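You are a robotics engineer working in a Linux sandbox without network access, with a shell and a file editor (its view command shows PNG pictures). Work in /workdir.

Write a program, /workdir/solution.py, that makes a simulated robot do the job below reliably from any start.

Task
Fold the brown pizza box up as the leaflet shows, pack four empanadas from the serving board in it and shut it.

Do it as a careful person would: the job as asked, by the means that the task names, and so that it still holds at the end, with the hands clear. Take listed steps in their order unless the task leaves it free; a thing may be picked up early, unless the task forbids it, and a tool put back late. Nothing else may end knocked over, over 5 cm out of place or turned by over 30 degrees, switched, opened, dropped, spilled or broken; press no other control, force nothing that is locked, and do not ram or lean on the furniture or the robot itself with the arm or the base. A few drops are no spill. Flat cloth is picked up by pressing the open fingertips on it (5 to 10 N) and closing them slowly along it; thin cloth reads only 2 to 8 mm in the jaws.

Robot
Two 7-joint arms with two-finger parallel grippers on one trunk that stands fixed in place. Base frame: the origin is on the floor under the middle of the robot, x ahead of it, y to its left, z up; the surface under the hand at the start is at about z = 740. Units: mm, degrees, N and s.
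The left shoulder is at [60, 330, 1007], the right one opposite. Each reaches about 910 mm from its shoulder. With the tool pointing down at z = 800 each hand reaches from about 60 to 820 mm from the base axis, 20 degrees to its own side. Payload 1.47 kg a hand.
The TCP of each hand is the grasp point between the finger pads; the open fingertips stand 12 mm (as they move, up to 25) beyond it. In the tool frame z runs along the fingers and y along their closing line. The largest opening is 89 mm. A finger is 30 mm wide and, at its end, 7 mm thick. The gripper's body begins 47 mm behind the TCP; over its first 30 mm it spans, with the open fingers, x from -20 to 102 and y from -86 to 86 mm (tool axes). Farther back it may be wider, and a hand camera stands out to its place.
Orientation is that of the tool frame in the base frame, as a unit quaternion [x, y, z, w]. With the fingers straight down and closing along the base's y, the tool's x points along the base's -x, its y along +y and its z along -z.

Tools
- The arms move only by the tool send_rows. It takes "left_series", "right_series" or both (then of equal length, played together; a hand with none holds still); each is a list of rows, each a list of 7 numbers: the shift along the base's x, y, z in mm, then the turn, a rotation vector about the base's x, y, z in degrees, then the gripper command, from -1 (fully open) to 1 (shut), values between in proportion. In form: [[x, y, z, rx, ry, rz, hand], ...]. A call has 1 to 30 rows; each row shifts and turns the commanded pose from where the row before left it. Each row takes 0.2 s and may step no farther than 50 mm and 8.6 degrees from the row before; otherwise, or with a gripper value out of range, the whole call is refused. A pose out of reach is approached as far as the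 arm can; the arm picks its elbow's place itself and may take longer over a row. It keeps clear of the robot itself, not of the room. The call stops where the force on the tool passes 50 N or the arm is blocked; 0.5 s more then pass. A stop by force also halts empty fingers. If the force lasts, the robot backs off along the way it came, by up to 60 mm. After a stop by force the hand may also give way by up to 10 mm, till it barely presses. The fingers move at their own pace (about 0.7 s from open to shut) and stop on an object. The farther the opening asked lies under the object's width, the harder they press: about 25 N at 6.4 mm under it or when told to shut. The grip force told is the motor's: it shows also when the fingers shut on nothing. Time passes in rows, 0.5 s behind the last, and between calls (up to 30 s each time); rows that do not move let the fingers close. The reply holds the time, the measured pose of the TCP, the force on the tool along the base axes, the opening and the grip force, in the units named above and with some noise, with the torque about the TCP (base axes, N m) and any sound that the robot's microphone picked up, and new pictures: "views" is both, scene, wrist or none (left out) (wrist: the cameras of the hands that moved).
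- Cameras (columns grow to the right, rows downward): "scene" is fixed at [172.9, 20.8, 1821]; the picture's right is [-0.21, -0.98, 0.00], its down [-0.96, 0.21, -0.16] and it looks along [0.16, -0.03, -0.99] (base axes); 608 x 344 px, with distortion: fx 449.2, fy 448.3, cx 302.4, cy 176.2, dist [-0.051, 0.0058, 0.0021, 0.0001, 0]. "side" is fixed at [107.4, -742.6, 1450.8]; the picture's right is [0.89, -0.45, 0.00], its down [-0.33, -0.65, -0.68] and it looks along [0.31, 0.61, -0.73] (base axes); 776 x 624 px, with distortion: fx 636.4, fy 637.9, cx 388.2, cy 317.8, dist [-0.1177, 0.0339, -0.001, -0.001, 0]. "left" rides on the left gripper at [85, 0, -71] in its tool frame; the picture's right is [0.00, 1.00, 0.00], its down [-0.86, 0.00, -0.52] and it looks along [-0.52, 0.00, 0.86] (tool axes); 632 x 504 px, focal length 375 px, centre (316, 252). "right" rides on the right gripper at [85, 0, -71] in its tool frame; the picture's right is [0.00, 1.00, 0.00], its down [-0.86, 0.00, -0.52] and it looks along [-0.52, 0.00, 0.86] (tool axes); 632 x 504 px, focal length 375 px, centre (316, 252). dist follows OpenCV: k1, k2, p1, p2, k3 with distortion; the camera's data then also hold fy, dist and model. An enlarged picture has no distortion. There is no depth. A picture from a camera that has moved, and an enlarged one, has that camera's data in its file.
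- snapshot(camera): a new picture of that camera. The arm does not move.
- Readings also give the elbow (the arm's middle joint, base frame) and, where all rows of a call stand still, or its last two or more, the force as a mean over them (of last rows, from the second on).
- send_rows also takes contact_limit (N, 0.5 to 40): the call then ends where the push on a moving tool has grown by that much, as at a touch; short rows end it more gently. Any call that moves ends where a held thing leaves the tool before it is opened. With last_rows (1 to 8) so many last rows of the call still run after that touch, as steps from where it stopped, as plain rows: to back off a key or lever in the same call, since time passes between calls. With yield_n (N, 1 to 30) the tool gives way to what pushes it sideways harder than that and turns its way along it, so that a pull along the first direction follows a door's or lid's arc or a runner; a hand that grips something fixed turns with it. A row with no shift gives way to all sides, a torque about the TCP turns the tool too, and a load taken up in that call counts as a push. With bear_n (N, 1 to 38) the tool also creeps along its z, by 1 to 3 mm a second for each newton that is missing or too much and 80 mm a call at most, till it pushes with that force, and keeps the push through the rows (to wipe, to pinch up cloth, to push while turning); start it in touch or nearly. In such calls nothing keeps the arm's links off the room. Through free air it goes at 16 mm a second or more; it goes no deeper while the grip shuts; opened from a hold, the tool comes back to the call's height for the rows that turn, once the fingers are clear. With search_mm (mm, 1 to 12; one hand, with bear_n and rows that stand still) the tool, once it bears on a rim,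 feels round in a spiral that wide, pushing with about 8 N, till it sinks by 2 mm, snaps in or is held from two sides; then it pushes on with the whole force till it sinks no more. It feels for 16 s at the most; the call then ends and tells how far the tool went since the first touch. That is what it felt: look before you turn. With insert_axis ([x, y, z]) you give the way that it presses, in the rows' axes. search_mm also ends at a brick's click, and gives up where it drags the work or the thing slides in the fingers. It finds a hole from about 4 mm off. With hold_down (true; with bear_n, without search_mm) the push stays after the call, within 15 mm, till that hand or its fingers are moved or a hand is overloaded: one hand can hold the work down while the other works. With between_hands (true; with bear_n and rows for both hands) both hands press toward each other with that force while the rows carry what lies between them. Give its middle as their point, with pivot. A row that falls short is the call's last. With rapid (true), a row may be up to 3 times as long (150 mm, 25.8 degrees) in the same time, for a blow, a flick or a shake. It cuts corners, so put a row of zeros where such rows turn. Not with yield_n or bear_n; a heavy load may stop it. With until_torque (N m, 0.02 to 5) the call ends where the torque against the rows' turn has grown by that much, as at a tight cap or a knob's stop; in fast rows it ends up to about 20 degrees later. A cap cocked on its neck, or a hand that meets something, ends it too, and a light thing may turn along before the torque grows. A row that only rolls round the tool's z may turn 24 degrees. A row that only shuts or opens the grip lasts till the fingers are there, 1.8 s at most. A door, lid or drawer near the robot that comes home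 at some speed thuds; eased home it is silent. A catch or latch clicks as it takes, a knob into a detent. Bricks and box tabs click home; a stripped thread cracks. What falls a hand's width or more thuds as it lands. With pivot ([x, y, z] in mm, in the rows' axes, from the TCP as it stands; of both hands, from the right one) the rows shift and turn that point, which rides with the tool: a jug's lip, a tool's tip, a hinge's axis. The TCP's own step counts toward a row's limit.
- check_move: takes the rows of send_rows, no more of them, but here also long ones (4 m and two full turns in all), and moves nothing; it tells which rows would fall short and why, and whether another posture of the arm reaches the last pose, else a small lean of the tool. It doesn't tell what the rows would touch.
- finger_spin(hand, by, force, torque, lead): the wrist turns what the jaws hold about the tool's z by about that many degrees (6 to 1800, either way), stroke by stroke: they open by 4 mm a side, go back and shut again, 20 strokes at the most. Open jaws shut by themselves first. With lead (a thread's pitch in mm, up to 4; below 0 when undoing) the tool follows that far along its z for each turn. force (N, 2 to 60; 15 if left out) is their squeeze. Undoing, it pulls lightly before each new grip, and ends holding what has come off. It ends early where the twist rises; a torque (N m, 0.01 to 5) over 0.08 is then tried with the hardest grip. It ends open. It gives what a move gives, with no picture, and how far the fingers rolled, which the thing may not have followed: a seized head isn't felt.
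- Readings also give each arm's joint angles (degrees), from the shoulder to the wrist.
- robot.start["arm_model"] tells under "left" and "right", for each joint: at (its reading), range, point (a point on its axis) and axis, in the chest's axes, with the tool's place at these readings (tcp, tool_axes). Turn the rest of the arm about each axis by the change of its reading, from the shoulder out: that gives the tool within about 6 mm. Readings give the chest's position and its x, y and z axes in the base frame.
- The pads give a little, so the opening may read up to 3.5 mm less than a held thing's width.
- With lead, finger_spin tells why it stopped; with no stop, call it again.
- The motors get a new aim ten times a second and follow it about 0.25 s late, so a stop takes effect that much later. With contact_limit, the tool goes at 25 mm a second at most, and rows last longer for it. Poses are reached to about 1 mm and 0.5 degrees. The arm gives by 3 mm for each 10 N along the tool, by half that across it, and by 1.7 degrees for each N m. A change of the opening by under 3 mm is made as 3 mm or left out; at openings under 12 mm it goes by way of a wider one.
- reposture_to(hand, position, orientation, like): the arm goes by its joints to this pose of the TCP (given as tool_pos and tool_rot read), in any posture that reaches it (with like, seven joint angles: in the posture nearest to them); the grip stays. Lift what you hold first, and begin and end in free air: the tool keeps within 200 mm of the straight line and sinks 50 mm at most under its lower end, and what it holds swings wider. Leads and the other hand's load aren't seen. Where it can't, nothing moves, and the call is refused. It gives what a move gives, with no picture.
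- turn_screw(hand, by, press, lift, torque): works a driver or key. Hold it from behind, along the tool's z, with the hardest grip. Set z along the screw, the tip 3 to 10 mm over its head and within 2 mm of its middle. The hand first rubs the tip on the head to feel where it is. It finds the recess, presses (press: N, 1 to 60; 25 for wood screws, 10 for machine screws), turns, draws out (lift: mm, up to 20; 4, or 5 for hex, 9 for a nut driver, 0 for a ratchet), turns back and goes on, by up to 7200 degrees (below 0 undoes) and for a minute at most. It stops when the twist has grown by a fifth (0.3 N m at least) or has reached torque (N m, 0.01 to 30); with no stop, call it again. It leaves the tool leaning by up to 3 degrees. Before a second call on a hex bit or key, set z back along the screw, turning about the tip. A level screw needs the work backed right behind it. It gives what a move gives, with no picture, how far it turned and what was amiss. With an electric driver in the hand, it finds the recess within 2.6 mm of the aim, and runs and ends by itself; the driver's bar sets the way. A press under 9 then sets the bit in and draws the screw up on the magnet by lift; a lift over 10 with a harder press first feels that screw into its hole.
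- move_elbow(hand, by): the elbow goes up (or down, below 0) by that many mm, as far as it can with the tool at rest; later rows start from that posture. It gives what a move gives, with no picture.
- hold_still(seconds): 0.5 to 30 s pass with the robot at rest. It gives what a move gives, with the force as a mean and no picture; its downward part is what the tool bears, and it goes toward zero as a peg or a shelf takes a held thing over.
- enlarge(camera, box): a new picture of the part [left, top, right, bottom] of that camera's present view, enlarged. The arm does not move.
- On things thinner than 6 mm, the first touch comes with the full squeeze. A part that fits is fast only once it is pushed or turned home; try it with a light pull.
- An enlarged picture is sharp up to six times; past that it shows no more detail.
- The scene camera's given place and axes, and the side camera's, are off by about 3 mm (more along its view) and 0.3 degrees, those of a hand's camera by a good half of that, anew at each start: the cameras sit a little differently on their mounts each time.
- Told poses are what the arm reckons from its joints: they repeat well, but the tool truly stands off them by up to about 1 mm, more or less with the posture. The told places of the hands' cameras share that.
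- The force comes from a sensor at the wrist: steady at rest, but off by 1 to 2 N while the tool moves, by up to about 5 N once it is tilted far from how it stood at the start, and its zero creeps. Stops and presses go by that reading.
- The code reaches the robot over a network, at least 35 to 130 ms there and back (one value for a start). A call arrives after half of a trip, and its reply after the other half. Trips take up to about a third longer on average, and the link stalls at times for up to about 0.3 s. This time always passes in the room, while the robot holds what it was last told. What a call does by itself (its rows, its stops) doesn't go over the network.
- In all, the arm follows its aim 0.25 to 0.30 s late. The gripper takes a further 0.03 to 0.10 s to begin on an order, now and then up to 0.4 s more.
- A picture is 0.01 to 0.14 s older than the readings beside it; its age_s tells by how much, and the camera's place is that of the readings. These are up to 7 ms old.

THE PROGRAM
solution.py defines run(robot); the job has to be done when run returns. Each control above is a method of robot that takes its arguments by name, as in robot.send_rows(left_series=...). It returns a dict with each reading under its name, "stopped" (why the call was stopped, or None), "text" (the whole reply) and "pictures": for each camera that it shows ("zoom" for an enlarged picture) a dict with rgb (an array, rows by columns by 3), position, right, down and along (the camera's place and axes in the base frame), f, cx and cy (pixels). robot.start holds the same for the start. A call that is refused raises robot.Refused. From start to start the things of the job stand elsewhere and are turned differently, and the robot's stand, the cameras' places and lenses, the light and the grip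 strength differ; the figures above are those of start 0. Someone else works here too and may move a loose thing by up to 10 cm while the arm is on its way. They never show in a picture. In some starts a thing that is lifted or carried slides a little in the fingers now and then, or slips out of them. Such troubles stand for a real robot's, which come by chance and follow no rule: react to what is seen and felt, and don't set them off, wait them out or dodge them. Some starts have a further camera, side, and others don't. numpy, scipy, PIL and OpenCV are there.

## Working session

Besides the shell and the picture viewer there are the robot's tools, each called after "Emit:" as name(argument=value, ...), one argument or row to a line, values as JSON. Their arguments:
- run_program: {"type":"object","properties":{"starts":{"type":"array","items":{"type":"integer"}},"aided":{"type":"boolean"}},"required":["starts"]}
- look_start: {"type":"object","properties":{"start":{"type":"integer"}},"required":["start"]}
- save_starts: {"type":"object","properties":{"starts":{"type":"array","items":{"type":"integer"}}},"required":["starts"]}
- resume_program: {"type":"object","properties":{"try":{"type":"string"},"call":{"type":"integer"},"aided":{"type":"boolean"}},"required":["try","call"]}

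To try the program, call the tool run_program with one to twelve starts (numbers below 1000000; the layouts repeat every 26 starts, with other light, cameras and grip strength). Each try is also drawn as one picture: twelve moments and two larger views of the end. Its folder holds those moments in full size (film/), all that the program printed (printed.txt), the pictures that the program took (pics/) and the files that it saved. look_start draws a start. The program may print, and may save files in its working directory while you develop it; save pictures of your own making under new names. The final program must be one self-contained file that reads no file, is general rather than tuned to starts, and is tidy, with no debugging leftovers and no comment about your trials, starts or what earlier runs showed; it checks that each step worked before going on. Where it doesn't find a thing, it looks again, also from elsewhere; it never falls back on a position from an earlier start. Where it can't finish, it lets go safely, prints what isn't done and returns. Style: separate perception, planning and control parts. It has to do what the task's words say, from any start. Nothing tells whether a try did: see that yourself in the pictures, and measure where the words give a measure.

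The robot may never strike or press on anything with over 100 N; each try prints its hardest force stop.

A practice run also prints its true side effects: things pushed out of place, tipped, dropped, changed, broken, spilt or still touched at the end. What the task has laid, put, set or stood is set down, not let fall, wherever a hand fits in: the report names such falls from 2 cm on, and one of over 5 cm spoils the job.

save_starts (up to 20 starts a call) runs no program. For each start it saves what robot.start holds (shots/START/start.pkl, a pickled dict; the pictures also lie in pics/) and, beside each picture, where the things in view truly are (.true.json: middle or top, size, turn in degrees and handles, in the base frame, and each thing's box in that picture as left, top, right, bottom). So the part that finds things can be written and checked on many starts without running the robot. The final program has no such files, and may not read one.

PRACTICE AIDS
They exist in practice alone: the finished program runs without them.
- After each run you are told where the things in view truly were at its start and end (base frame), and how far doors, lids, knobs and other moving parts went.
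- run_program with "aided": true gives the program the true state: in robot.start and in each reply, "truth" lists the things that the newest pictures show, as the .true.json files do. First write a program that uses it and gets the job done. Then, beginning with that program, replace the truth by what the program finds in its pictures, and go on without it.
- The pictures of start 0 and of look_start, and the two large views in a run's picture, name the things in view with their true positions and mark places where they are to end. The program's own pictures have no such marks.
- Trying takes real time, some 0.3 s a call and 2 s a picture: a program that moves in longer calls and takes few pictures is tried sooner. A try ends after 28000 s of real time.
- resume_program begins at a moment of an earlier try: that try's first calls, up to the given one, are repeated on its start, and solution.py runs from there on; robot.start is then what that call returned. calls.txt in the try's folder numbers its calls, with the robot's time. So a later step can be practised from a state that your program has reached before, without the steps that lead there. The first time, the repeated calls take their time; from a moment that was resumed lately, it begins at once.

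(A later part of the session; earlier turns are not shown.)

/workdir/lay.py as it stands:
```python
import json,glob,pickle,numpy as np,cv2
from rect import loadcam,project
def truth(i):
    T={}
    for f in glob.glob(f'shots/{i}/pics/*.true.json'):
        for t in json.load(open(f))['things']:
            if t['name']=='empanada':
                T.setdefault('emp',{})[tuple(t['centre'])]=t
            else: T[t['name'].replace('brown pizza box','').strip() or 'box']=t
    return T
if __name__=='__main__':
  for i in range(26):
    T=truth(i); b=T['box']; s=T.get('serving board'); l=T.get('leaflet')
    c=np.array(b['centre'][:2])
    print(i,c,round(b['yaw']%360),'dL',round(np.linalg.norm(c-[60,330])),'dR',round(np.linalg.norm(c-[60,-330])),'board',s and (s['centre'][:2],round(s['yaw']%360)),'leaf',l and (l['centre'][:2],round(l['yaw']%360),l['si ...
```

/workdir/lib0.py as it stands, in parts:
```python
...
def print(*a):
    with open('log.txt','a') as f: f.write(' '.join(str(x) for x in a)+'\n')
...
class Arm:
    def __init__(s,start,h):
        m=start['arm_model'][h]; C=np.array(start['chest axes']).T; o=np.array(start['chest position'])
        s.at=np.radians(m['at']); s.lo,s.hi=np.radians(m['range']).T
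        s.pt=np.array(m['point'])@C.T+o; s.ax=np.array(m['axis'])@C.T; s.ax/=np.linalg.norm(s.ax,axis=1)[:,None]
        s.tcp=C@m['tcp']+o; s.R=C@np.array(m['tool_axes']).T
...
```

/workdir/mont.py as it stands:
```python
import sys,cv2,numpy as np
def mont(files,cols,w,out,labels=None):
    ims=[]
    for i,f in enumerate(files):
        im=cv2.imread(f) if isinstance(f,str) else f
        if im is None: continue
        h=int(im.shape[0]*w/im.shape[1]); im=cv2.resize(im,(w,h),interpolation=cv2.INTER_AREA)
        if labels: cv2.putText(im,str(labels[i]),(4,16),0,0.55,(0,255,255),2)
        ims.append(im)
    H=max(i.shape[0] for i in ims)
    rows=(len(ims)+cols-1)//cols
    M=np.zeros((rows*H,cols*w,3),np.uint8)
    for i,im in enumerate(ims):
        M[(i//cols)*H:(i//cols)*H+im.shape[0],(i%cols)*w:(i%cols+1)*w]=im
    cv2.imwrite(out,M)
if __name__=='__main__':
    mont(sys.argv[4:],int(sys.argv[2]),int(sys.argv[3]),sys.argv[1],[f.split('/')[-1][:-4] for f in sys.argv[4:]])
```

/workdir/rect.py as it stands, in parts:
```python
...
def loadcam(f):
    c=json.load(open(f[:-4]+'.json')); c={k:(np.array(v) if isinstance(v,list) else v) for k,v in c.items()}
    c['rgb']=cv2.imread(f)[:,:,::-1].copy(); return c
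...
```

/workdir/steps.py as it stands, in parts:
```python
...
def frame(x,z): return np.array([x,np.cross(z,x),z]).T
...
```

View /workdir/my/m.png

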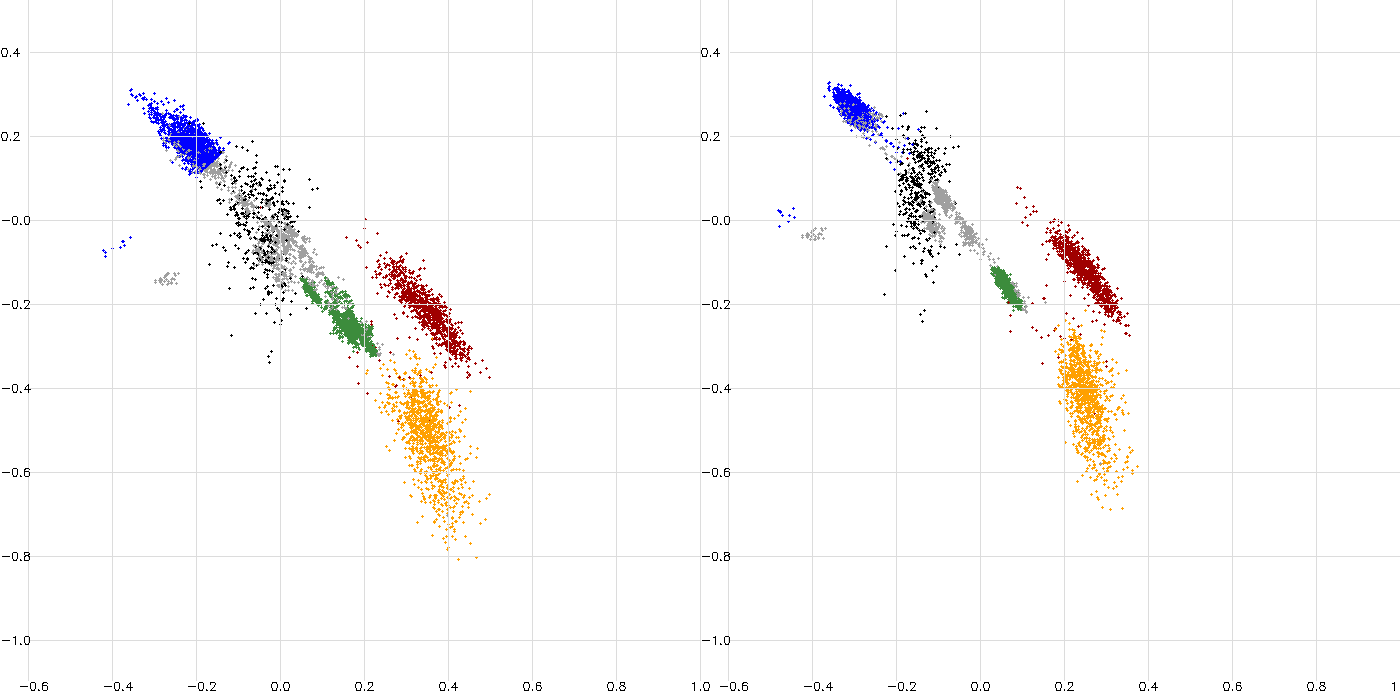

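```bash
mkdir -p /workdir/src && cd /workdir && cat > src/p0_head.py <<'E'
"""Fold a pizza box from its flat blank, pack four empanadas in it and shut it.

The program has four parts: a model of the box, perception (colour classes, a silhouette fit
of the jointed box, the table's free room, empanadas), planning (arm kinematics, where the box
should lie for each fold) and control (the hands, then the steps of the job).

Box frame: u runs across the box toward the robot, v from the front wall toward the lid and
w up from the table. Lengths are in mm, angles in degrees and forces in N.
"""
import math
import re

import cv2
import numpy as np
from scipy.optimize import least_squares
from scipy.spatial.transform import Rotation

TABLE_Z = 740.0
HANDS = ("left", "right")
U, V, W = np.eye(3)


class Failed(Exception):
    """A step could not be done."""


def cos(angle):
    return math.cos(math.radians(angle))


def sin(angle):
    return math.sin(math.radians(angle))


def wrap(angle):
    return (angle + 180) % 360 - 180


def unit(vector):
    return np.asarray(vector, float) / np.linalg.norm(vector)


def turned(axis, angle):
    """Rotation matrix for a turn about a unit axis."""
    x, y, z = axis
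    cross = np.array([[0, -z, y], [z, 0, -x], [-y, x, 0]])
    return np.eye(3) + sin(angle) * cross + (1 - cos(angle)) * cross @ cross


def from_rotvec(vector):
    return Rotation.from_rotvec(np.radians(vector)).as_matrix()


def to_rotvec(matrix):
    return np.degrees(Rotation.from_matrix(matrix).as_rotvec())


# ----------------------------------------------------------------------------------------------
# The box
# ----------------------------------------------------------------------------------------------

CARD = 3.0
SIDE_U, EAR_V, WALL_V, LID_V, WING_U, FLAP_V = 121.5, 78.2, 81.5, 129.7, 116.6, 282.8
SIDE_HEIGHT, FLAP_LENGTH = 48.5, 40.0
NEAR, FAR = 1, -1
FRONT, BACK = -1, 1


def side_name(side):
    return "near side" if side == NEAR else "far side"


def ear_name(side, end):
    return ("near" if side == NEAR else "far") + (" front ear" if end == FRONT else " back ear")


def wing_name(side):
    return "near wing" if side == NEAR else "far wing"


def blank_panels():
    """Each panel of the flat blank: name -> (parent, point on its crease, way it sticks out, outline)."""
    def mirrored(*half):
        return [*half, *[(-u, v) for u, v in reversed(half)]]

    panels = {
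        "base": (None, 0 * U, V, mirrored((123, -WALL_V), (123, WALL_V))),
        "front wall": ("base", -WALL_V * V, -V, mirrored((123.5, -129.5), (123.5, -WALL_V))),
        "wall top": ("front wall", -129.5 * V, -V, mirrored((119.5, -136.6), (119.5, -129.5))),
        "inner wall": ("wall top", -136.6 * V, -V, mirrored((117, -181.5), (119.5, -136.6))),
        "back wall": ("base", WALL_V * V, V, mirrored((123, WALL_V), (123, LID_V))),
        "lid": ("back wall", LID_V * V, V, mirrored((118.5, LID_V), (118.5, FLAP_V))),
        "flap": ("lid", FLAP_V * V, V, mirrored((113, FLAP_V), (101.5, 323))),
    }
    for s in (NEAR, FAR):
        def across(*points):
            return [(s * u, v) for u, v in points]

        panels[side_name(s)] = ("base", s * SIDE_U * U, s * U,
                                across((SIDE_U, -77), (170, -77), (170, 77), (SIDE_U, 77)))
        for end, tip in ((FRONT, 136.5), (BACK, 132.5)):
            outline = across((125, end * 77), (125, end * tip), (158.5, end * tip),
                             (168.5, end * (tip - 20)), (168.5, end * 77))
            panels[ear_name(s, end)] = (side_name(s), end * EAR_V * V, end * V, outline)
        panels[wing_name(s)] = ("lid", s * WING_U * U, s * U, across(
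            (WING_U, 135.5), (128, 138), (140, 150), (150, 164), (157.5, 180), (157.5, 261), (WING_U, 276)))
    return panels


PANELS = blank_panels()


def panel_points(spacing=None):
    """Corners of all panels, or points spaced along their edges: panel index, point, edge direction."""
    found = []
    for index, (_, _, _, outline) in enumerate(PANELS.values()):
        corners = np.array([(u, v, CARD / 2) for u, v in outline])
        for a, b in zip(corners, np.roll(corners, -1, 0)):
            count = max(1, int(np.linalg.norm(b - a) / spacing)) if spacing else 1
            for share in (np.arange(count) + 0.5) / count if spacing else [0]:
                found.append((index, a + share * (b - a), unit(b - a)))
    return tuple(np.array(column) for column in zip(*found))


CORNER_PANEL, CORNERS, _ = panel_points()
RIM_PANEL, RIM, RIM_WAY = panel_points(5.0)


class Box:
    """Where the box lies (x, y, yaw) and how far each crease is folded, all under their names."""

    def __init__(self, values):
        self.values = {**dict.fromkeys(PANELS, 0.0), **values}
        self.origin = np.array([self["x"], self["y"], TABLE_Z])
        self.axes = turned(W, self["yaw"])

    def __getitem__(self, name):
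        return self.values[name]

    def changed(self, values):
        return Box({**self.values, **values})

    def to_base(self, local):
        return self.origin + np.asarray(local, float) @ self.axes.T

    def to_local(self, point):
        return (np.asarray(point, float) - self.origin) @ self.axes

    def panel_poses(self):
        """Rotations and shifts that take each panel from the flat blank to the base frame."""
        poses = {None: (self.axes, self.origin)}
        for name, (parent, crease, out, _) in PANELS.items():
            rot, shift = poses[parent]
            if self[name]:
                fold, pivot = turned((out[1], -out[0], 0), self[name]), crease + W * CARD / 2
                rot, shift = rot @ fold, shift + rot @ (pivot - fold @ pivot)
            poses[name] = rot, shift
        return tuple(np.array([poses[name][k] for name in PANELS]) for k in (0, 1))

    def place(self, panel, flat):
        """Base-frame places of points of the flat blank, given the index of each one's panel."""
        rots, shifts = self.panel_poses()
        return np.einsum("nij,...nj->...ni", rots[panel], flat) + shifts[panel]

    def faces(self, panel, flat):
        """As place, for the card's two faces."""
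        return self.place(panel, np.array([flat - W * CARD / 2, flat + W * CARD / 2]))


E
cat > src/p1_see.py <<'E'
# ----------------------------------------------------------------------------------------------
# Perception
# ----------------------------------------------------------------------------------------------

TABLE_TINT = np.array([-0.21, 0.18])


class View:
    """One picture, with its camera and its pixels sorted by colour relative to the blue table."""

    def __init__(self, camera, picture, mount=np.zeros(6), tint=TABLE_TINT):
        self.camera, self.picture = camera, picture
        self.mount = mount
        self.height, self.width = picture["rgb"].shape[:2]
        sharp = picture["rgb"].astype(np.float32) + 4
        soft = cv2.GaussianBlur(sharp, (0, 0), 1.1)
        chroma = np.log(soft[..., ::2] / soft[..., 1:2])
        level = soft.mean(2)
        for reach in (0.16, 0.08):
            blue = (np.linalg.norm(chroma - tint, axis=2) < reach) & (level > 40)
            if blue.mean() > 0.02:
                tint = np.median(chroma[blue], 0)
        self.tint = tint
        lit = np.median(level[blue]) if blue.mean() > 0.02 else 90.0
        red, blu = np.moveaxis(chroma - tint, 2, 0)
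        warmth, hue = (red - blu) / 0.78, red + blu
        self.table = (warmth < 0.33) & (np.abs(hue) < 0.16) & (level > 0.42 * lit)
        self.card = (warmth > 0.76) & (warmth < 1.6) & (np.abs(hue + 0.08) < 0.14) & (level > 0.4 * lit)
        self.wood = (warmth > 0.85) & (hue > 0.08)
        self.paper = (np.abs(warmth - 0.55) < 0.22) & (np.abs(hue) < 0.12) & (level > 1.15 * lit)
        self.warmth, self.hue, self.level = warmth, hue, level / lit
        self.brownness = sharp[..., 0] - sharp[..., 2] * math.exp(tint[0] - tint[1] + 0.4)
        self.evidence = cv2.resize(self.card.astype(np.float32) - self.table, None, fx=0.25, fy=0.25,
                                   interpolation=cv2.INTER_AREA)

    def pose(self, mount=None):
        """The camera's place and axes (as columns), corrected by how it sits on its mount."""
        mount = self.mount if mount is None else mount
        axes = np.array([self.picture[k] for k in ("right", "down", "along")], float).T
        return self.picture["position"] + axes @ mount[:3], axes @ from_rotvec(mount[3:])

    def project(self, points, mount=None):
        """Pixel (column, row) of base-frame points."""
        position, axes = self.pose(mount)
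        local = (points - position) @ axes
        x, y = np.moveaxis(local[..., :2] / np.maximum(local[..., 2:], 10.0), -1, 0)
        p = self.picture
        if "dist" in p:
            k1, k2, p1, p2, k3 = p["dist"]
            r2 = np.minimum(x * x + y * y, 1.2)
            gain = 1 + r2 * (k1 + r2 * (k2 + r2 * k3))
            x, y = (x * gain + 2 * p1 * x * y + p2 * (r2 + 2 * x * x),
                    y * gain + 2 * p2 * x * y + p1 * (r2 + 2 * y * y))
        return np.stack([p["cx"] + p["f"] * x, p["cy"] + p.get("fy", p["f"]) * y], -1) - 0.5

    def sample(self, layer, pixels):
        """A layer's values at pixels (rows by columns by 2); zero outside the picture."""
        return cv2.remap(np.asarray(layer, np.float32), pixels.astype(np.float32), None, cv2.INTER_LINEAR)

    def silhouette(self, box, scale=1.0):
        """Mask of the box in this picture, and the middle of each panel in it."""
        pixels = self.project(box.faces(CORNER_PANEL, CORNERS))
        mask = np.zeros((round(self.height * scale), round(self.width * scale)), np.uint8)
        fixed = np.round(np.clip((pixels + 0.5) * scale - 0.5, -5000, 5000) * 16).astype(np.int32)
        middles = []
        for index in range(len(PANELS)):
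            own = CORNER_PANEL == index
            cv2.fillConvexPoly(mask, cv2.convexHull(fixed[:, own].reshape(-1, 2)), 1, shift=4)
            middles.append(pixels[:, own].mean((0, 1)))
        return mask, np.array(middles)


class Edges:
    """The box's outline in one view, matched to the nearest steps from card to table within reach."""

    def __init__(self, view, box, reach):
        mask, middles = view.silhouette(box)
        both = view.project(box.faces(RIM_PANEL, RIM))
        way = view.project(box.place(RIM_PANEL, RIM + RIM_WAY)) - both.mean(0)
        normal = way[:, ::-1] * [1, -1] / np.maximum(np.linalg.norm(way, axis=1, keepdims=True), 1e-6)
        normal *= np.sign(((both.mean(0) - middles[RIM_PANEL]) * normal).sum(1))[:, None]
        upper = ((both[1] - both[0]) * normal).sum(1) > 0
        pixel = np.where(upper[:, None], both[1], both[0])

        def along(layer, offsets):
            return view.sample(layer, pixel[:, None] + normal[:, None] * np.array(offsets)[:, None])

        bare = along(mask, [2.5, 4, 6]).max(1) < 0.3
        bare &= (np.abs(pixel - [view.width / 2, view.height / 2]) < [view.width / 2 - 6, view.height / 2 - 6]).all(1)
        offsets = np.arange(-reach - 4, reach + 5)
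        card, table = along(view.card, offsets) > 0.5, along(view.table, offsets) > 0.5
        brown = along(view.brownness, offsets)
        step = np.where(card[:, 1:-7] & table[:, 7:-1] & table[:, 8:], brown[:, 3:-5] - brown[:, 5:-3], 0)
        best = np.argmax(step / (1 + (offsets[4:-4] / reach) ** 2), 1)
        rows = np.arange(len(pixel))
        found = bare & (step[rows, best] > 4)
        profile = brown[rows[:, None], best[:, None] + np.arange(1, 8)]
        inner, outer = profile[:, :2].mean(1), profile[:, -2:].mean(1)
        share = np.clip((profile[:, 1:-1] - outer[:, None]) / np.maximum(inner - outer, 1)[:, None], 0, 1)
        miss = offsets[4:-4][best] + share.sum(1) - 2.5

        plain = (card | table)[:, [reach + 1, reach + 7]].all(1)
        self.view = view
        self.panel, self.normal = RIM_PANEL[found], normal[found]
        self.flat = RIM[found] + np.where(upper[found], CARD / 2, -CARD / 2)[:, None] * W
        self.target = pixel[found] + normal[found] * miss[found, None]
        agrees = found & (np.abs(miss) < 2.0)
        self.agreeing = np.bincount(RIM_PANEL[agrees], minlength=len(PANELS))
        self.against = np.bincount(RIM_PANEL[bare & plain & ~agrees], minlength=len(PANELS))

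    def errors(self, box, mount=None):
        return ((self.view.project(box.place(self.panel, self.flat), mount) - self.target) * self.normal).sum(1)


class Fit:
    """The box fitted to pictures, with how well its outline is borne out by them.

    spread gives the uncertainty of each value that is to be fitted. With calibrate, the hand
    cameras' seats on their mounts are fitted too.
    """

    MOUNT_SPREAD = np.array([1.7, 1.7, 1.7, 0.17, 0.17, 0.17])
    PIXEL_NOISE = 1.2

    def __init__(self, views, guess, spread, calibrate=False):
        names = list(spread)
        cameras = sorted({view.camera for view in views}) if calibrate else []
        prior = np.r_[[guess[name] for name in names], np.zeros(6 * len(cameras))]
        scale = np.r_[[spread[name] for name in names], np.tile(self.MOUNT_SPREAD, len(cameras))]

        def unpack(state):
            values = prior + state * scale
            return (guess.changed(dict(zip(names, values))),
                    dict(zip(cameras, values[len(names):].reshape(-1, 6))))

        def residuals(state):
            box, mounts = unpack(state)
            errors = np.concatenate([e.errors(box, mounts.get(e.view.camera)) for e in edges])
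            return np.r_[errors / np.sqrt(1 + np.abs(errors)) / self.PIXEL_NOISE, state]

        state = np.zeros(len(prior))
        for reach in (14, 8, 4, 3):
            edges = [Edges(view, unpack(state)[0], reach) for view in views]
            result = least_squares(residuals, state, method="lm", xtol=1e-4, ftol=1e-4)
            state = result.x
            self.box, self.mounts = unpack(state)
            for view in views:
                view.mount = self.mounts.get(view.camera, view.mount)
        self.spread = dict(zip(names, scale * np.sqrt(np.diag(np.linalg.inv(result.jac.T @ result.jac)))))
        edges = [Edges(view, self.box, 3) for view in views]
        self.agreeing = dict(zip(PANELS, sum(e.agreeing for e in edges)))
        self.against = dict(zip(PANELS, sum(e.against for e in edges)))

    def support(self, names=PANELS):
        """Share of these panels' visible outline that lies where the fit has it."""
        agreeing, against = (sum(count[name] for name in names) for count in (self.agreeing, self.against))
        return agreeing / (agreeing + against + 1)

    def sure(self):
        return self.support() > 0.7 and max(self.spread["x"], self.spread["y"], 3 * self.spread["yaw"]) < 1.0


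def overlap(views, box):
    """How much card, less how much bare table, the box would cover in the pictures."""
    return sum(float((view.evidence * view.silhouette(box, 0.25)[0]).sum()) for view in views)


def climb(views, box, steps):
    """Shift and fold the box, by ever smaller steps, to where it covers the card best."""
    best = overlap(views, box)
    for share in (1, 0.5, 0.25, 0.12):
        for _ in range(8):
            before = best
            for name, step in steps.items():
                for sign in (1, -1):
                    trial = box.changed({name: box[name] + sign * share * step})
                    score = overlap(views, trial)
                    if score > best + 2:
                        box, best = trial, score
                        break
            if best == before:
                break
    return box


E
cat > t_fit.py <<'E'
import time,sys,pickle
exec(open('src/p0_head.py').read()+open('src/p1_see.py').read())
from lay import truth
from mont import mont
def draw(v,box,reach=3):
    im=v.picture['rgb'][:,:,::-1].copy(); e=Edges(v,box,reach)
    for p in v.project(box.place(RIM_PANEL,RIM)): cv2.circle(im,tuple(np.round(p*16).astype(int)),8,(0,0,255),-1,shift=4)
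    for p in e.target: cv2.circle(im,tuple(np.round(p*16).astype(int)),20,(0,255,0),-1,shift=4)
    return im
def classes(v):
    im=np.zeros((v.height,v.width,3),np.uint8); im[v.table]=(255,0,0); im[v.card]=(0,160,0); im[v.wood]=(0,0,200); im[v.paper]=(255,255,255); return im
def true_pose(T):
    A=[];B=[]
    for k,(u,v) in {'front wall':(0,-81.5),'wall top':(0,-129.5),'inner wall':(0,-136.6),'back wall':(0,81.5),'lid':(0,129.7),'lid flap':(0,282.8),'left side':(-121.5,0),'right side':(121.5,0)}.items():
        if k in T: A.append((u,v)); B.append(T[k]['pivot'][:2])
    A=np.array(A);B=np.array(B); a=A-A.mean(0); b=B-B.mean(0); th=math.atan2((a[:,0]*b[:,1]-a[:,1]*b[:,0]).sum(),(a*b).sum())
    R=turned(W,math.degrees(th))[:2,:2]; c=B.mean(0)-R@A.mean(0); return c,math.degrees(th)%360
if __name__=='__main__':
  ims=[]
  for i in range(26):
    T=truth(i); s=pickle.load(open(f'shots/{i}/start.pkl','rb')); v=View('right',s['pictures']['right']); c,yaw=true_pose(T)
    t0=time.time(); g=Box(dict(x=c[0]+40,y=c[1]-50,yaw=yaw+12)); b=climb([v],g,dict(x=30,y=30,yaw=10)); t1=time.time()
    f=Fit([v],b,dict(x=10,y=10,yaw=3)); b=f.box
    print(i,np.round([b['x']-c[0],b['y']-c[1],b['yaw']-yaw],1),'sup %.2f'%f.support(),np.round(list(f.spread.values()),2),f.sure(),'%.2f %.2f'%(t1-t0,time.time()-t1))
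    if i in(6,9,13,20): ims+=[draw(v,b),classes(v)]
  mont(ims,4,480,'my/m.png')
E
python3 t_fit.py
```

```text
0 [-0.9  2.7  0.1] sup 0.99 [0.18 0.23 0.08] True 0.01 0.02
1 [-0.3  2.8 -0.1] sup 0.93 [0.2  0.23 0.08] True 0.02 0.02
2 [-1.2  3.7  0.2] sup 0.94 [0.18 0.25 0.08] True 0.02 0.02
3 [-0.8  2.1  0.1] sup 0.97 [0.19 0.24 0.08] True 0.02 0.02
4 [ 0.3 -0.7 -0.2] sup 0.99 [0.19 0.24 0.06] True 0.02 0.02
5 [ 3.  -0.9 -0.1] sup 0.97 [0.25 0.23 0.08] True 0.02 0.02
6 [-0.9  3.4  0. ] sup 0.99 [0.23 0.22 0.08] True 0.01 0.02
7 [-3.5 -1.6  0.1] sup 0.98 [0.19 0.3  0.06] True 0.01 0.02
8 [-2.2  0.8 -0.1] sup 0.98 [0.13 0.48 0.05] True 0.02 0.03
9 [-1.7 -0.3  0.2] sup 0.94 [0.21 0.22 0.06] True 0.01 0.03
10 [-2.7  3.3  0.1] sup 0.98 [0.25 0.16 0.07] True 0.01 0.03
11 [ 2.  -2.2 -0.2] sup 0.98 [0.18 0.18 0.06] True 0.01 0.03
12 [-1.3  0.6 -0.1] sup 0.99 [0.15 0.21 0.08] True 0.02 0.03
13 [-0.9  2.1 -0. ] sup 0.98 [0.23 0.24 0.08] True 0.02 0.02
14 [ 0.7 -1.5 -0. ] sup 0.97 [0.12 0.2  0.07] True 0.01 0.02
15 [-0.7  0.3 -0.1] sup 0.94 [0.19 0.22 0.07] True 0.02 0.02
16 [ 1.4  1.7 -0.1] sup 0.98 [0.18 0.19 0.06] True 0.02 0.03
17 [-0.5  5.2 -0.1] sup 0.99 [0.16 0.2  0.06] True 0.02 0.02
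18 [-1.5  2.3 -0.3] sup 0.85 [0.31 0.35 0.08] True 0.02 0.03
19 [ 0.2 -0.2 -0.1] sup 0.97 [0.22 0.22 0.07] True 0.01 0.03
20 [-0.4  2.2 -0.1] sup 0.96 [0.22 0.21 0.07] True 0.02 0.03
21 [-2.7  1.1  0.1] sup 0.99 [0.21 0.21 0.07] True 0.02 0.02
22 [-3.6  3.5  0.3] sup 0.97 [0.22 0.15 0.07] True 0.01 0.02
23 [ 4.3  2.7 -0.2] sup 0.94 [0.23 0.2  0.07] True 0.01 0.03
24 [4.4 2.4 0.3] sup 0.68 [0.25 0.28 0.1 ] False 0.02 0.03
25 [-0.6 -0.1  0.1] sup 0.95 [0.23 0.31 0.08] True 0.02 0.03
```

View /workdir/my/m.png

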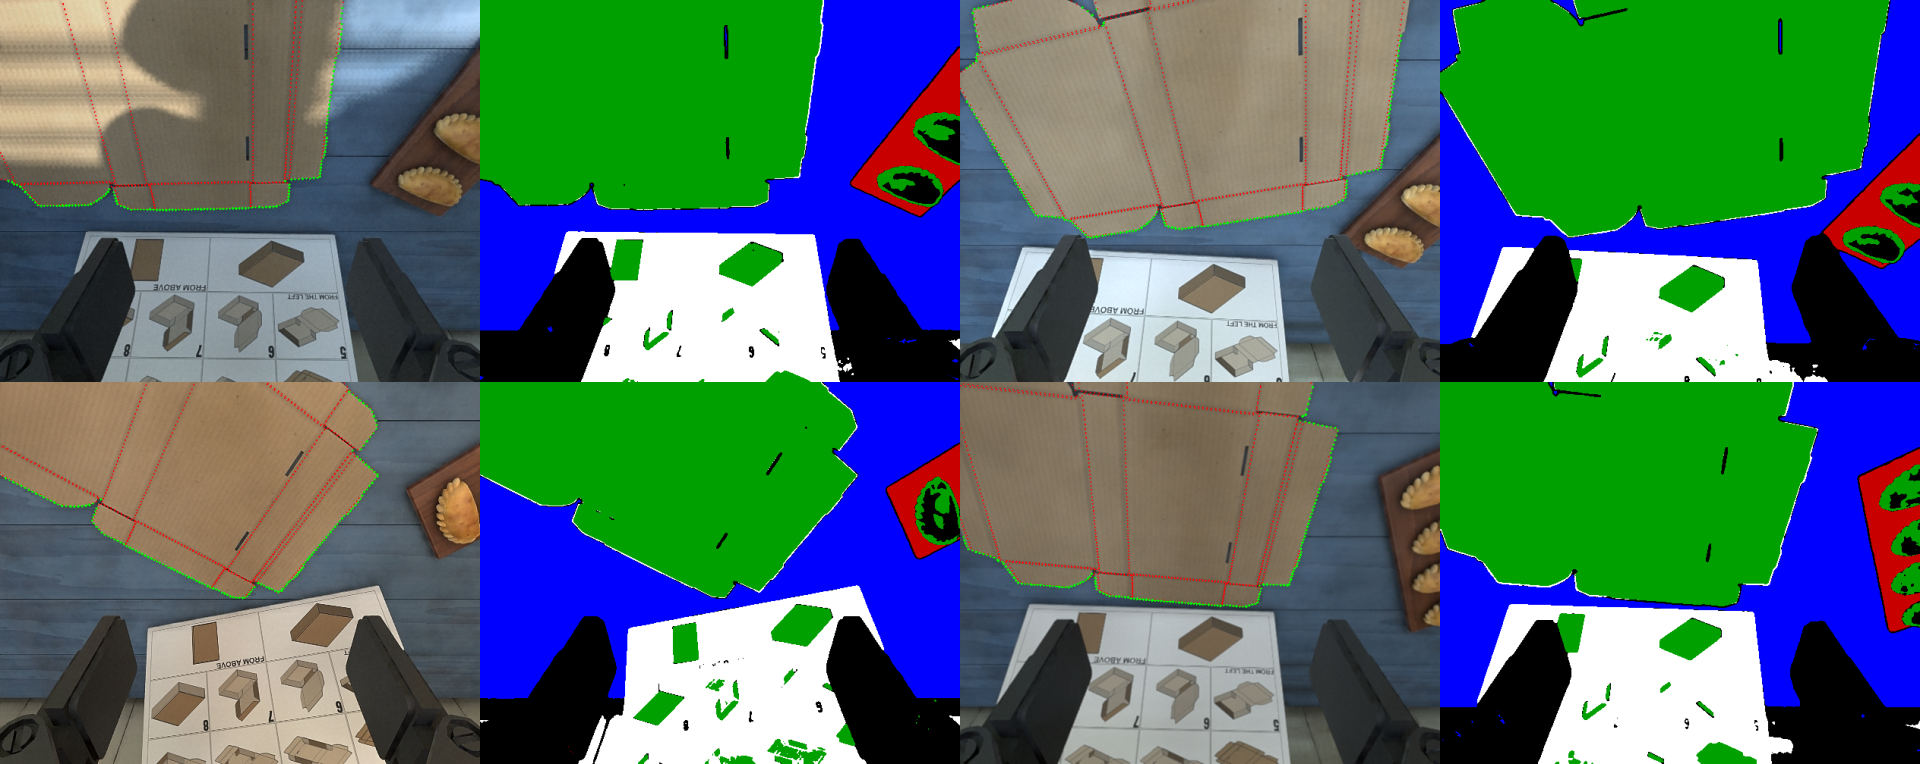

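```bash
cd /workdir && ls runs/034_start15/pics/*left.png runs/033_start15/pics/*left.png | tr '\n' ' '; cat > t2.py <<'E'
from t_fit import *
from rect import loadcam
import glob
fs=sorted(glob.glob('runs/034_start15/pics/*left.png'))
fs=[fs[k] for k in (-10,-9,-8,-2,-1)]+['shots/1/pics/000_left.png']
ims=[]
for f in fs:
    v=View('left',loadcam(f)); ims.append(v.picture['rgb'][:,:,::-1].copy())
for f in fs:
    v=View('left',loadcam(f)); ims.append(np.clip(np.stack([(v.hue+0.3)*400,(v.warmth-0.8)*250,v.level*80],-1),0,255).astype(np.uint8))
mont(ims[:3]+ims[6:9]+ims[3:6]+ims[9:],3,520,'my/m.png')
E
python3 t2.py; cat runs/032_start15/log.txt | cut -c1-150; ls runs/032_start15/pics/*right.png | tail -12 | tr '\n' ' '
```

```text
runs/033_start15/pics/306_left.png runs/033_start15/pics/316_left.png runs/034_start15/pics/307_left.png runs/034_start15/pics/318_left.png runs/034_start15/pics/323_left.png runs/034_start15/pics/334_left.png runs/034_start15/pics/338_left.png runs/034_start15/pics/350_left.png runs/034_start15/pics/354_left.png runs/034_start15/pics/362_left.png runs/034_start15/pics/366_left.png runs/034_start15/pics/369_left.png [start bw=34.1 l=17.2 lf=None llw=None rlw=53.5] t=354.5 wall=375 | r p[ 256.1 -448.1  951. ] e[0. 0. 0.] F[ 0.4 -0.5  0.2] o37.6
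[sweep bw=32.8 l=17.2 lf=-1.1 llw=None rlw=95.9] t=358.6 wall=388 | r p[136.1 200.6 140. ] e[0.5 0.4 0.4] F[3.3 0.8 0.3] o31.6
[sweep bw=33.2 l=16.8 lf=-1.1 llw=None rlw=132.9] t=360.8 wall=397 | r p[113.4 198.7 140.8] e[ 0.8  0.1 -0.1] F[ 3.5 -0.2  0.3] o30.0
[squeezed bw=34.6 l=16.9 lf=-1.1 llw=None rlw=172.0] t=362.2 wall=406 | r p[112.8 204.6 136.6] e[0.3 0.8 0.3] F[0.2 1.7 1. ] o6.4
[rest bw=33.2 l=16.7 lf=-1.1 llw=None rlw=91.1] t=369.0 wall=433 | r p[177.1 258.4 211.4] e[-0.5  0.1 -0.8] F[-0.4  0.3  0. ] o32.0
[sweep bw=32.8 l=16.7 lf=-1.1 llw=94.6 rlw=91.1] t=378.6 wall=464 | r p[-135.3  202.8  136.6] e[ 0.2 -0.5 -0.4] F[-2.5 -0.   0.2] o32.0
[sweep bw=33.2 l=16.0 lf=-1.1 llw=130.8 rlw=91.1] t=380.3 wall=471 | r p[-113.2  200.7  138.4] e[-0.6 -1.1  0. ] F[-4.1  0.2  0.7] o29.2
[squeezed bw=34.5 l=16.0 lf=-1.1 llw=172.0 rlw=91.1] t=381.7 wall=480 | r p[-112.1  206.8  133.9] e[ 0.4 -0.2  0.3] F[-2.5  1.   1.3] o6.4
[rest bw=32.7 l=16.0 lf=-1.1 llw=91.4 rlw=91.1] t=387.9 wall=507 | r p[-176.2  262.4  208.4] e[ 1.3 -0.8  0.2] F[0.2 0.3 0.6] o31.6
CALL 15
[flap bw=10.4 l=15.7 lf=99.1 llw=91.4 rlw=91.0] t=398.7 wall=552 | r p[  0.6 244.  109.1] e[ 0.6 -1.   1.1] F[0.2 1.2 1. ] o3.2
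[flap rest bw=26.4 l=17.0 lf=50.1 llw=91.4 rlw=91.0] t=404.2 wall=577 | r p[  1.1 193.1 243.8] e[ 1.1 -1.8  1.1] F[-0.1  0.7 -0.2] o40.0
CALL 20
STOP stopped in row 7 (left hand): the held thing left the tool; the commanded pose is now the measured one
[end bw=25.8 l=16.6 lf=50.0 llw=91.4 rlw=91.0] t=412.9 wall=601 | r p[  0.6 380.4 243.9] e[ 0.6  0.4 -0.1] F[-0.   0.7  0. ] o40.0
runs/032_start15/pics/258_right.png runs/032_start15/pics/264_right.png runs/032_start15/pics/269_right.png runs/032_start15/pics/277_right.png runs/032_start15/pics/282_right.png runs/032_start15/pics/288_right.png runs/032_start15/pics/292_right.png runs/032_start15/pics/300_right.png 
```

View /workdir/my/m.png

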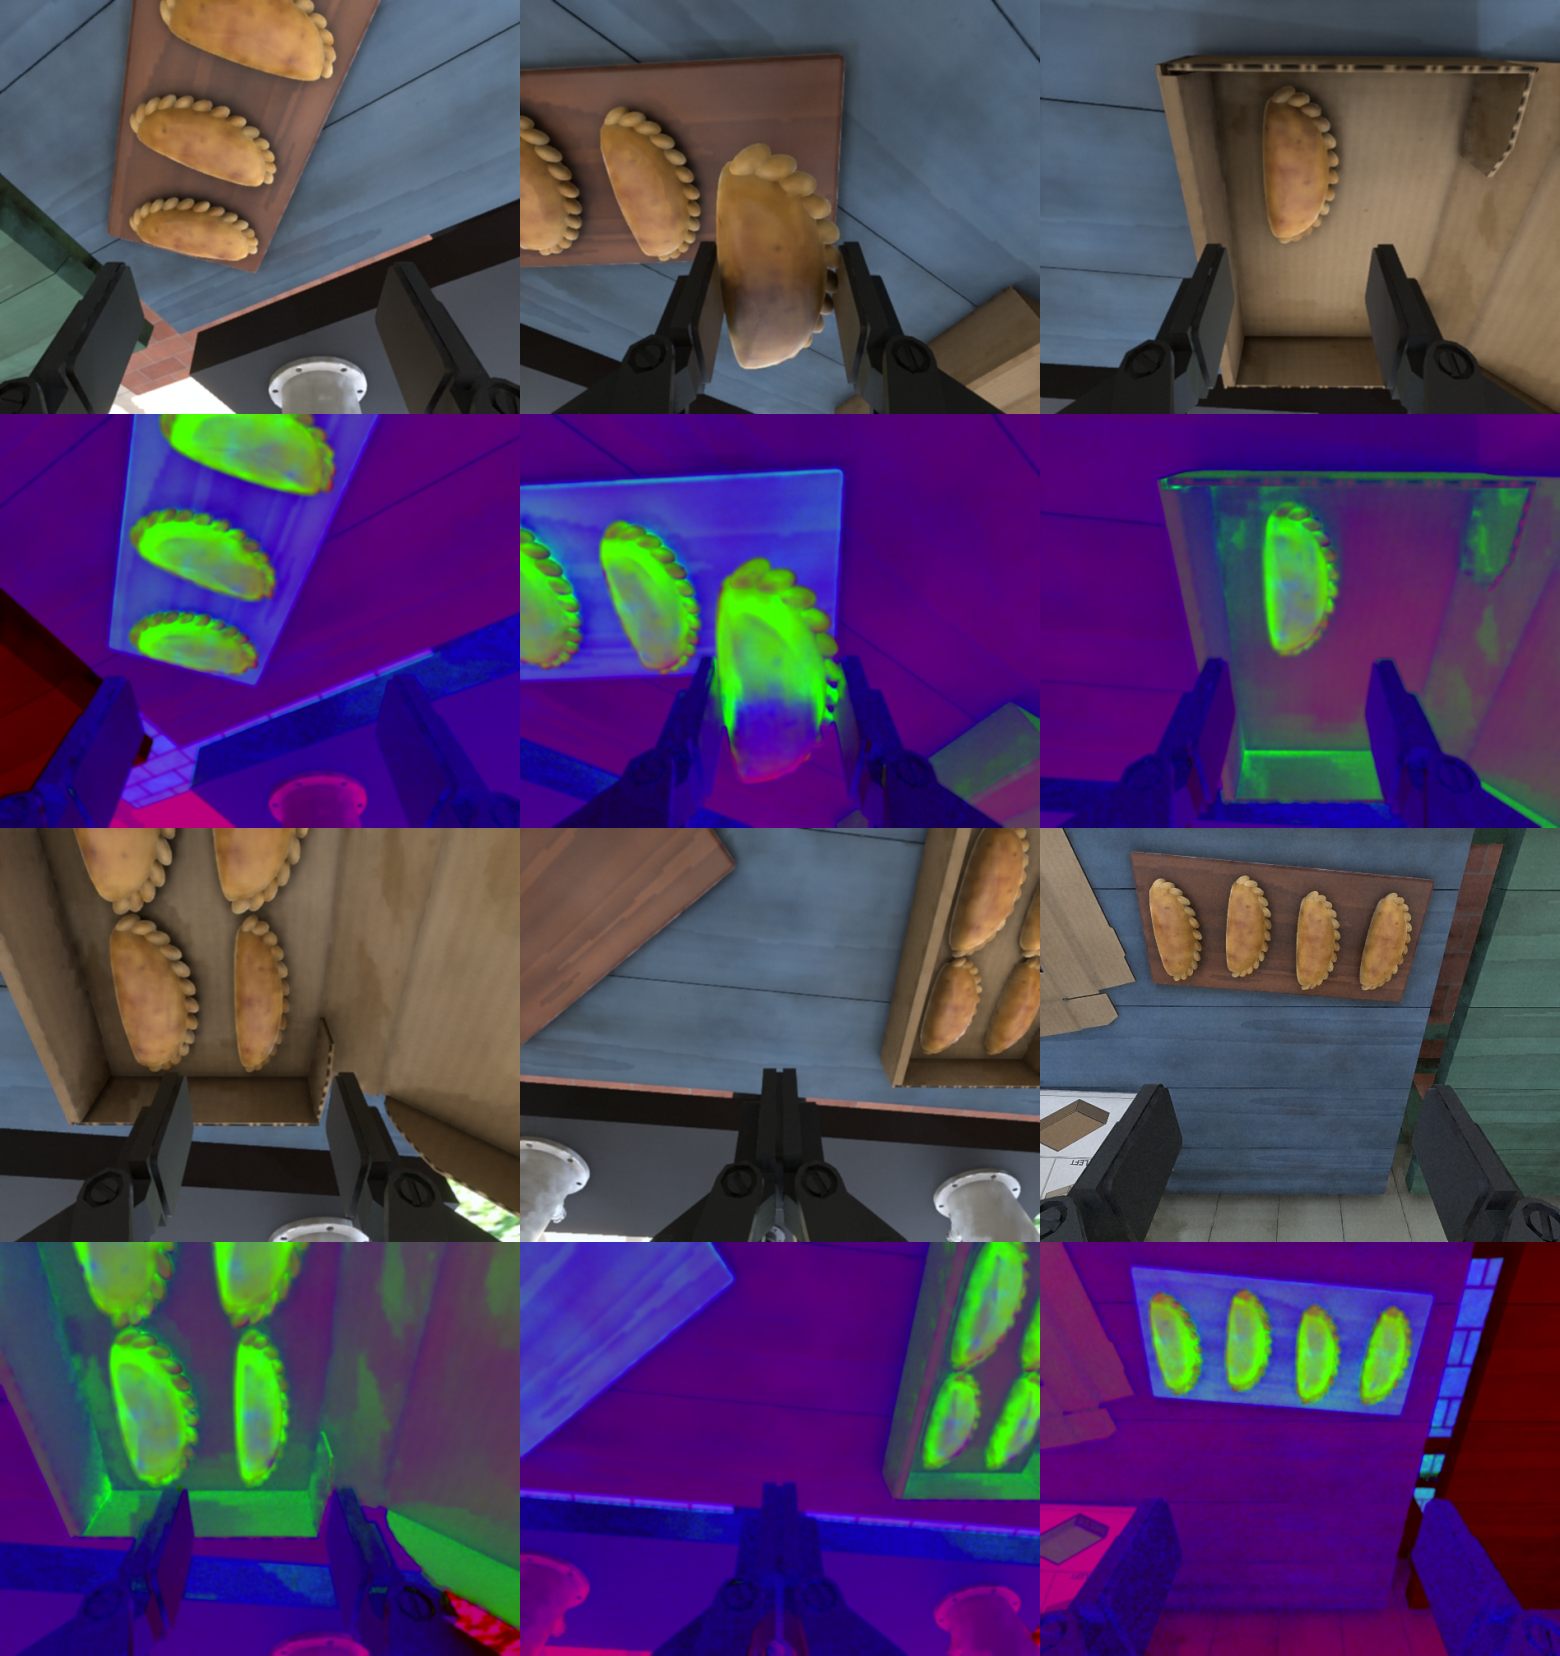

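```bash
cd /workdir && cat > t3.py <<'E'
from t_fit import *
from rect import loadcam
base={'x':430,'y':-180,'yaw':186,'near side':89.4,'far side':89.4,'front wall':89.5,'wall top':90,'inner wall':90,'near front ear':88,'far front ear':88,'near back ear':86,'far back ear':86}
cases=[('258',34.1,17.2,0,53,53),('269',33.2,16.7,0,53,91),('282',32.7,16,0,91,91),('292',26.4,17,50,91,91),('300',25.8,16.6,50,91,91)]
ims=[]
for n,bw,ld,fl,fw,nw in cases:
    v=View('right',loadcam(f'runs/032_start15/pics/{n}_right.png'))
    g=Box({**base,'back wall':bw+6,'lid':ld-10,'flap':fl,'far wing':fw-8,'near wing':nw+8})
    b=climb([v],g,{'back wall':4,'lid':4})
    f=Fit([v],b,{'x':2,'y':2,'yaw':1,'back wall':8,'lid':8,'flap':8,'far wing':10,'near wing':10}); b=f.box
    print(n,(bw,ld,fl,fw,nw),{k:(round(b[k],1),round(s,1)) for k,s in f.spread.items()},'%.2f'%f.support()); ims.append(draw(v,b))
    last=v
ims.append(classes(v))
mont(ims,3,600,'my/m.png')
E
python3 t3.py | sed 's/np.float64//g'
```

```text
258 (34.1, 17.2, 0, 53, 53) {'x': ((433.6), (0.2)), 'y': ((-183.6), (0.4)), 'yaw': ((185.5), (0.2)), 'back wall': ((32.3), (0.6)), 'lid': ((18.9), (0.7)), 'flap': ((0.3), (2.2)), 'far wing': ((55.2), (6.4)), 'near wing': ((50.2), (8.8))} 0.82
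269 (33.2, 16.7, 0, 53, 91) {'x': ((432.9), (0.2)), 'y': ((-183.8), (0.4)), 'yaw': ((185.4), (0.2)), 'back wall': ((32.4), (0.6)), 'lid': ((16.9), (0.8)), 'flap': ((-0.6), (1.1)), 'far wing': ((55.5), (5.9)), 'near wing': ((99.0), (10.0))} 0.81
282 (32.7, 16, 0, 91, 91) {'x': ((429.3), (0.5)), 'y': ((-182.6), (0.5)), 'yaw': ((185.8), (0.2)), 'back wall': ((30.9), (0.7)), 'lid': ((18.0), (0.8)), 'flap': ((-2.3), (0.7)), 'far wing': ((65.5), (8.5)), 'near wing': ((92.3), (9.2))} 0.93
292 (26.4, 17, 50, 91, 91) {'x': ((431.6), (0.4)), 'y': ((-182.8), (0.5)), 'yaw': ((185.7), (0.1)), 'back wall': ((24.7), (1.5)), 'lid': ((17.4), (2.4)), 'flap': ((50.3), (2.5)), 'far wing': ((83.0), (10.0)), 'near wing': ((85.7), (2.6))} 0.92
300 (25.8, 16.6, 50, 91, 91) {'x': ((429.0), (1.8)), 'y': ((-181.2), (1.9)), 'yaw': ((185.4), (0.1)), 'back wall': ((33.0), (4.4)), 'lid': ((7.6), (5.6)), 'flap': ((50.4), (1.6)), 'far wing': ((83.0), (10.0)), 'near wing': ((83.8), (6.0))} 0.99
```

View /workdir/my/m.png

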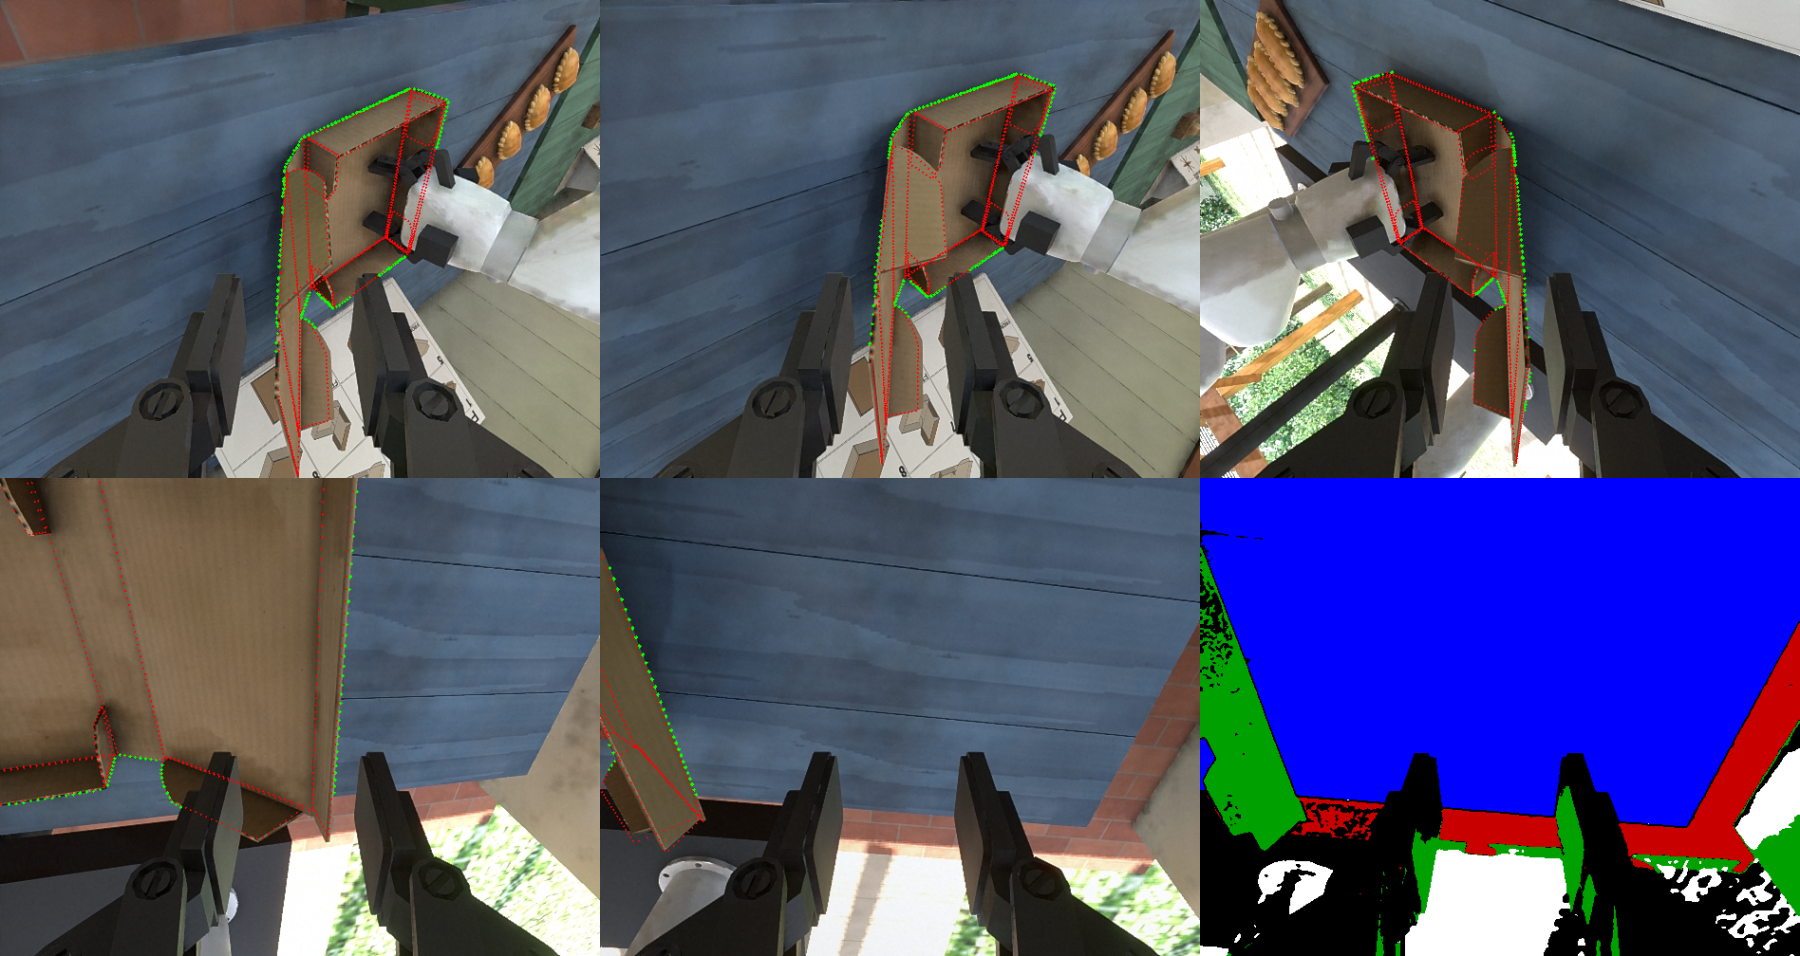

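```bash
cd /workdir && cat > t4.py <<'E'
from t_fit import *
acc=[];rows=[]
a,b=np.meshgrid(np.arange(-70,70,0.25),np.arange(-40,40,0.25))
for i in range(26):
    T=truth(i); s=pickle.load(open(f'shots/{i}/start.pkl','rb')); v=View('left',s['pictures']['left'])
    for e in T['emp'].values():
        P=np.array([*e['centre'][:2],760])+np.stack([a,b,0*a],-1)@turned(W,e['yaw']).T
        p=v.project(P); d=unit(P[160,280]-v.pose()[0])
        if p.min()>0 and p[...,0].max()<630 and p[...,1].max()<300 and d[2]<-0.93:
            acc.append(np.stack([v.sample(l,p) for l in(v.warmth,v.hue,v.level)],-1)); rows.append(v.sample(v.picture['rgb'][:,:,::-1],p).astype(np.uint8))
print(len(acc)); m=np.mean(acc,0); A=np.array(acc)
for nm,sl in(('in',A[:,110:190,160:400]),('out',A[:,:30,100:460])): print(nm,np.round(np.percentile(sl.reshape(-1,3),[2,10,50,90,98],axis=0).T,2))
im=np.clip(np.stack([(m[...,1]+0.3)*400,(m[...,0]-0.8)*250,m[...,2]*80],-1),0,255).astype(np.uint8)
k=m[...,0]>1.28
for x in range(-52,53,8): c=np.where(k[:,(x+70)*4])[0]; print(x,(c.min()/4-40,c.max()/4-40) if len(c) else None,end='; ')
mont([im]+rows[:11],4,400,'my/m.png')
E
python3 t4.py | sed 's/np.float64//g'
```

```text
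30
in [[ 1.34  1.39  1.51  1.63  1.74]
 [-0.27 -0.2  -0.1  -0.03  0.01]
 [ 1.15  1.23  1.37  1.51  1.59]]
out [[0.87 0.97 1.09 1.24 1.33]
 [0.12 0.14 0.16 0.19 0.21]
 [0.65 0.69 0.81 0.94 1.01]]
-52 None; -44 ((-19.0), (5.25)); -36 ((-21.25), (14.0)); -28 ((-22.75), (14.75)); -20 ((-23.75), (20.0)); -12 ((-24.0), (23.0)); -4 ((-23.75), (23.25)); 4 ((-24.25), (23.75)); 12 ((-24.0), (23.0)); 20 ((-24.0), (18.5)); 28 ((-23.0), (16.25)); 36 ((-21.5), (13.0)); 44 ((-19.75), (8.75)); 52 ((-5.25), (-1.25)); 
```

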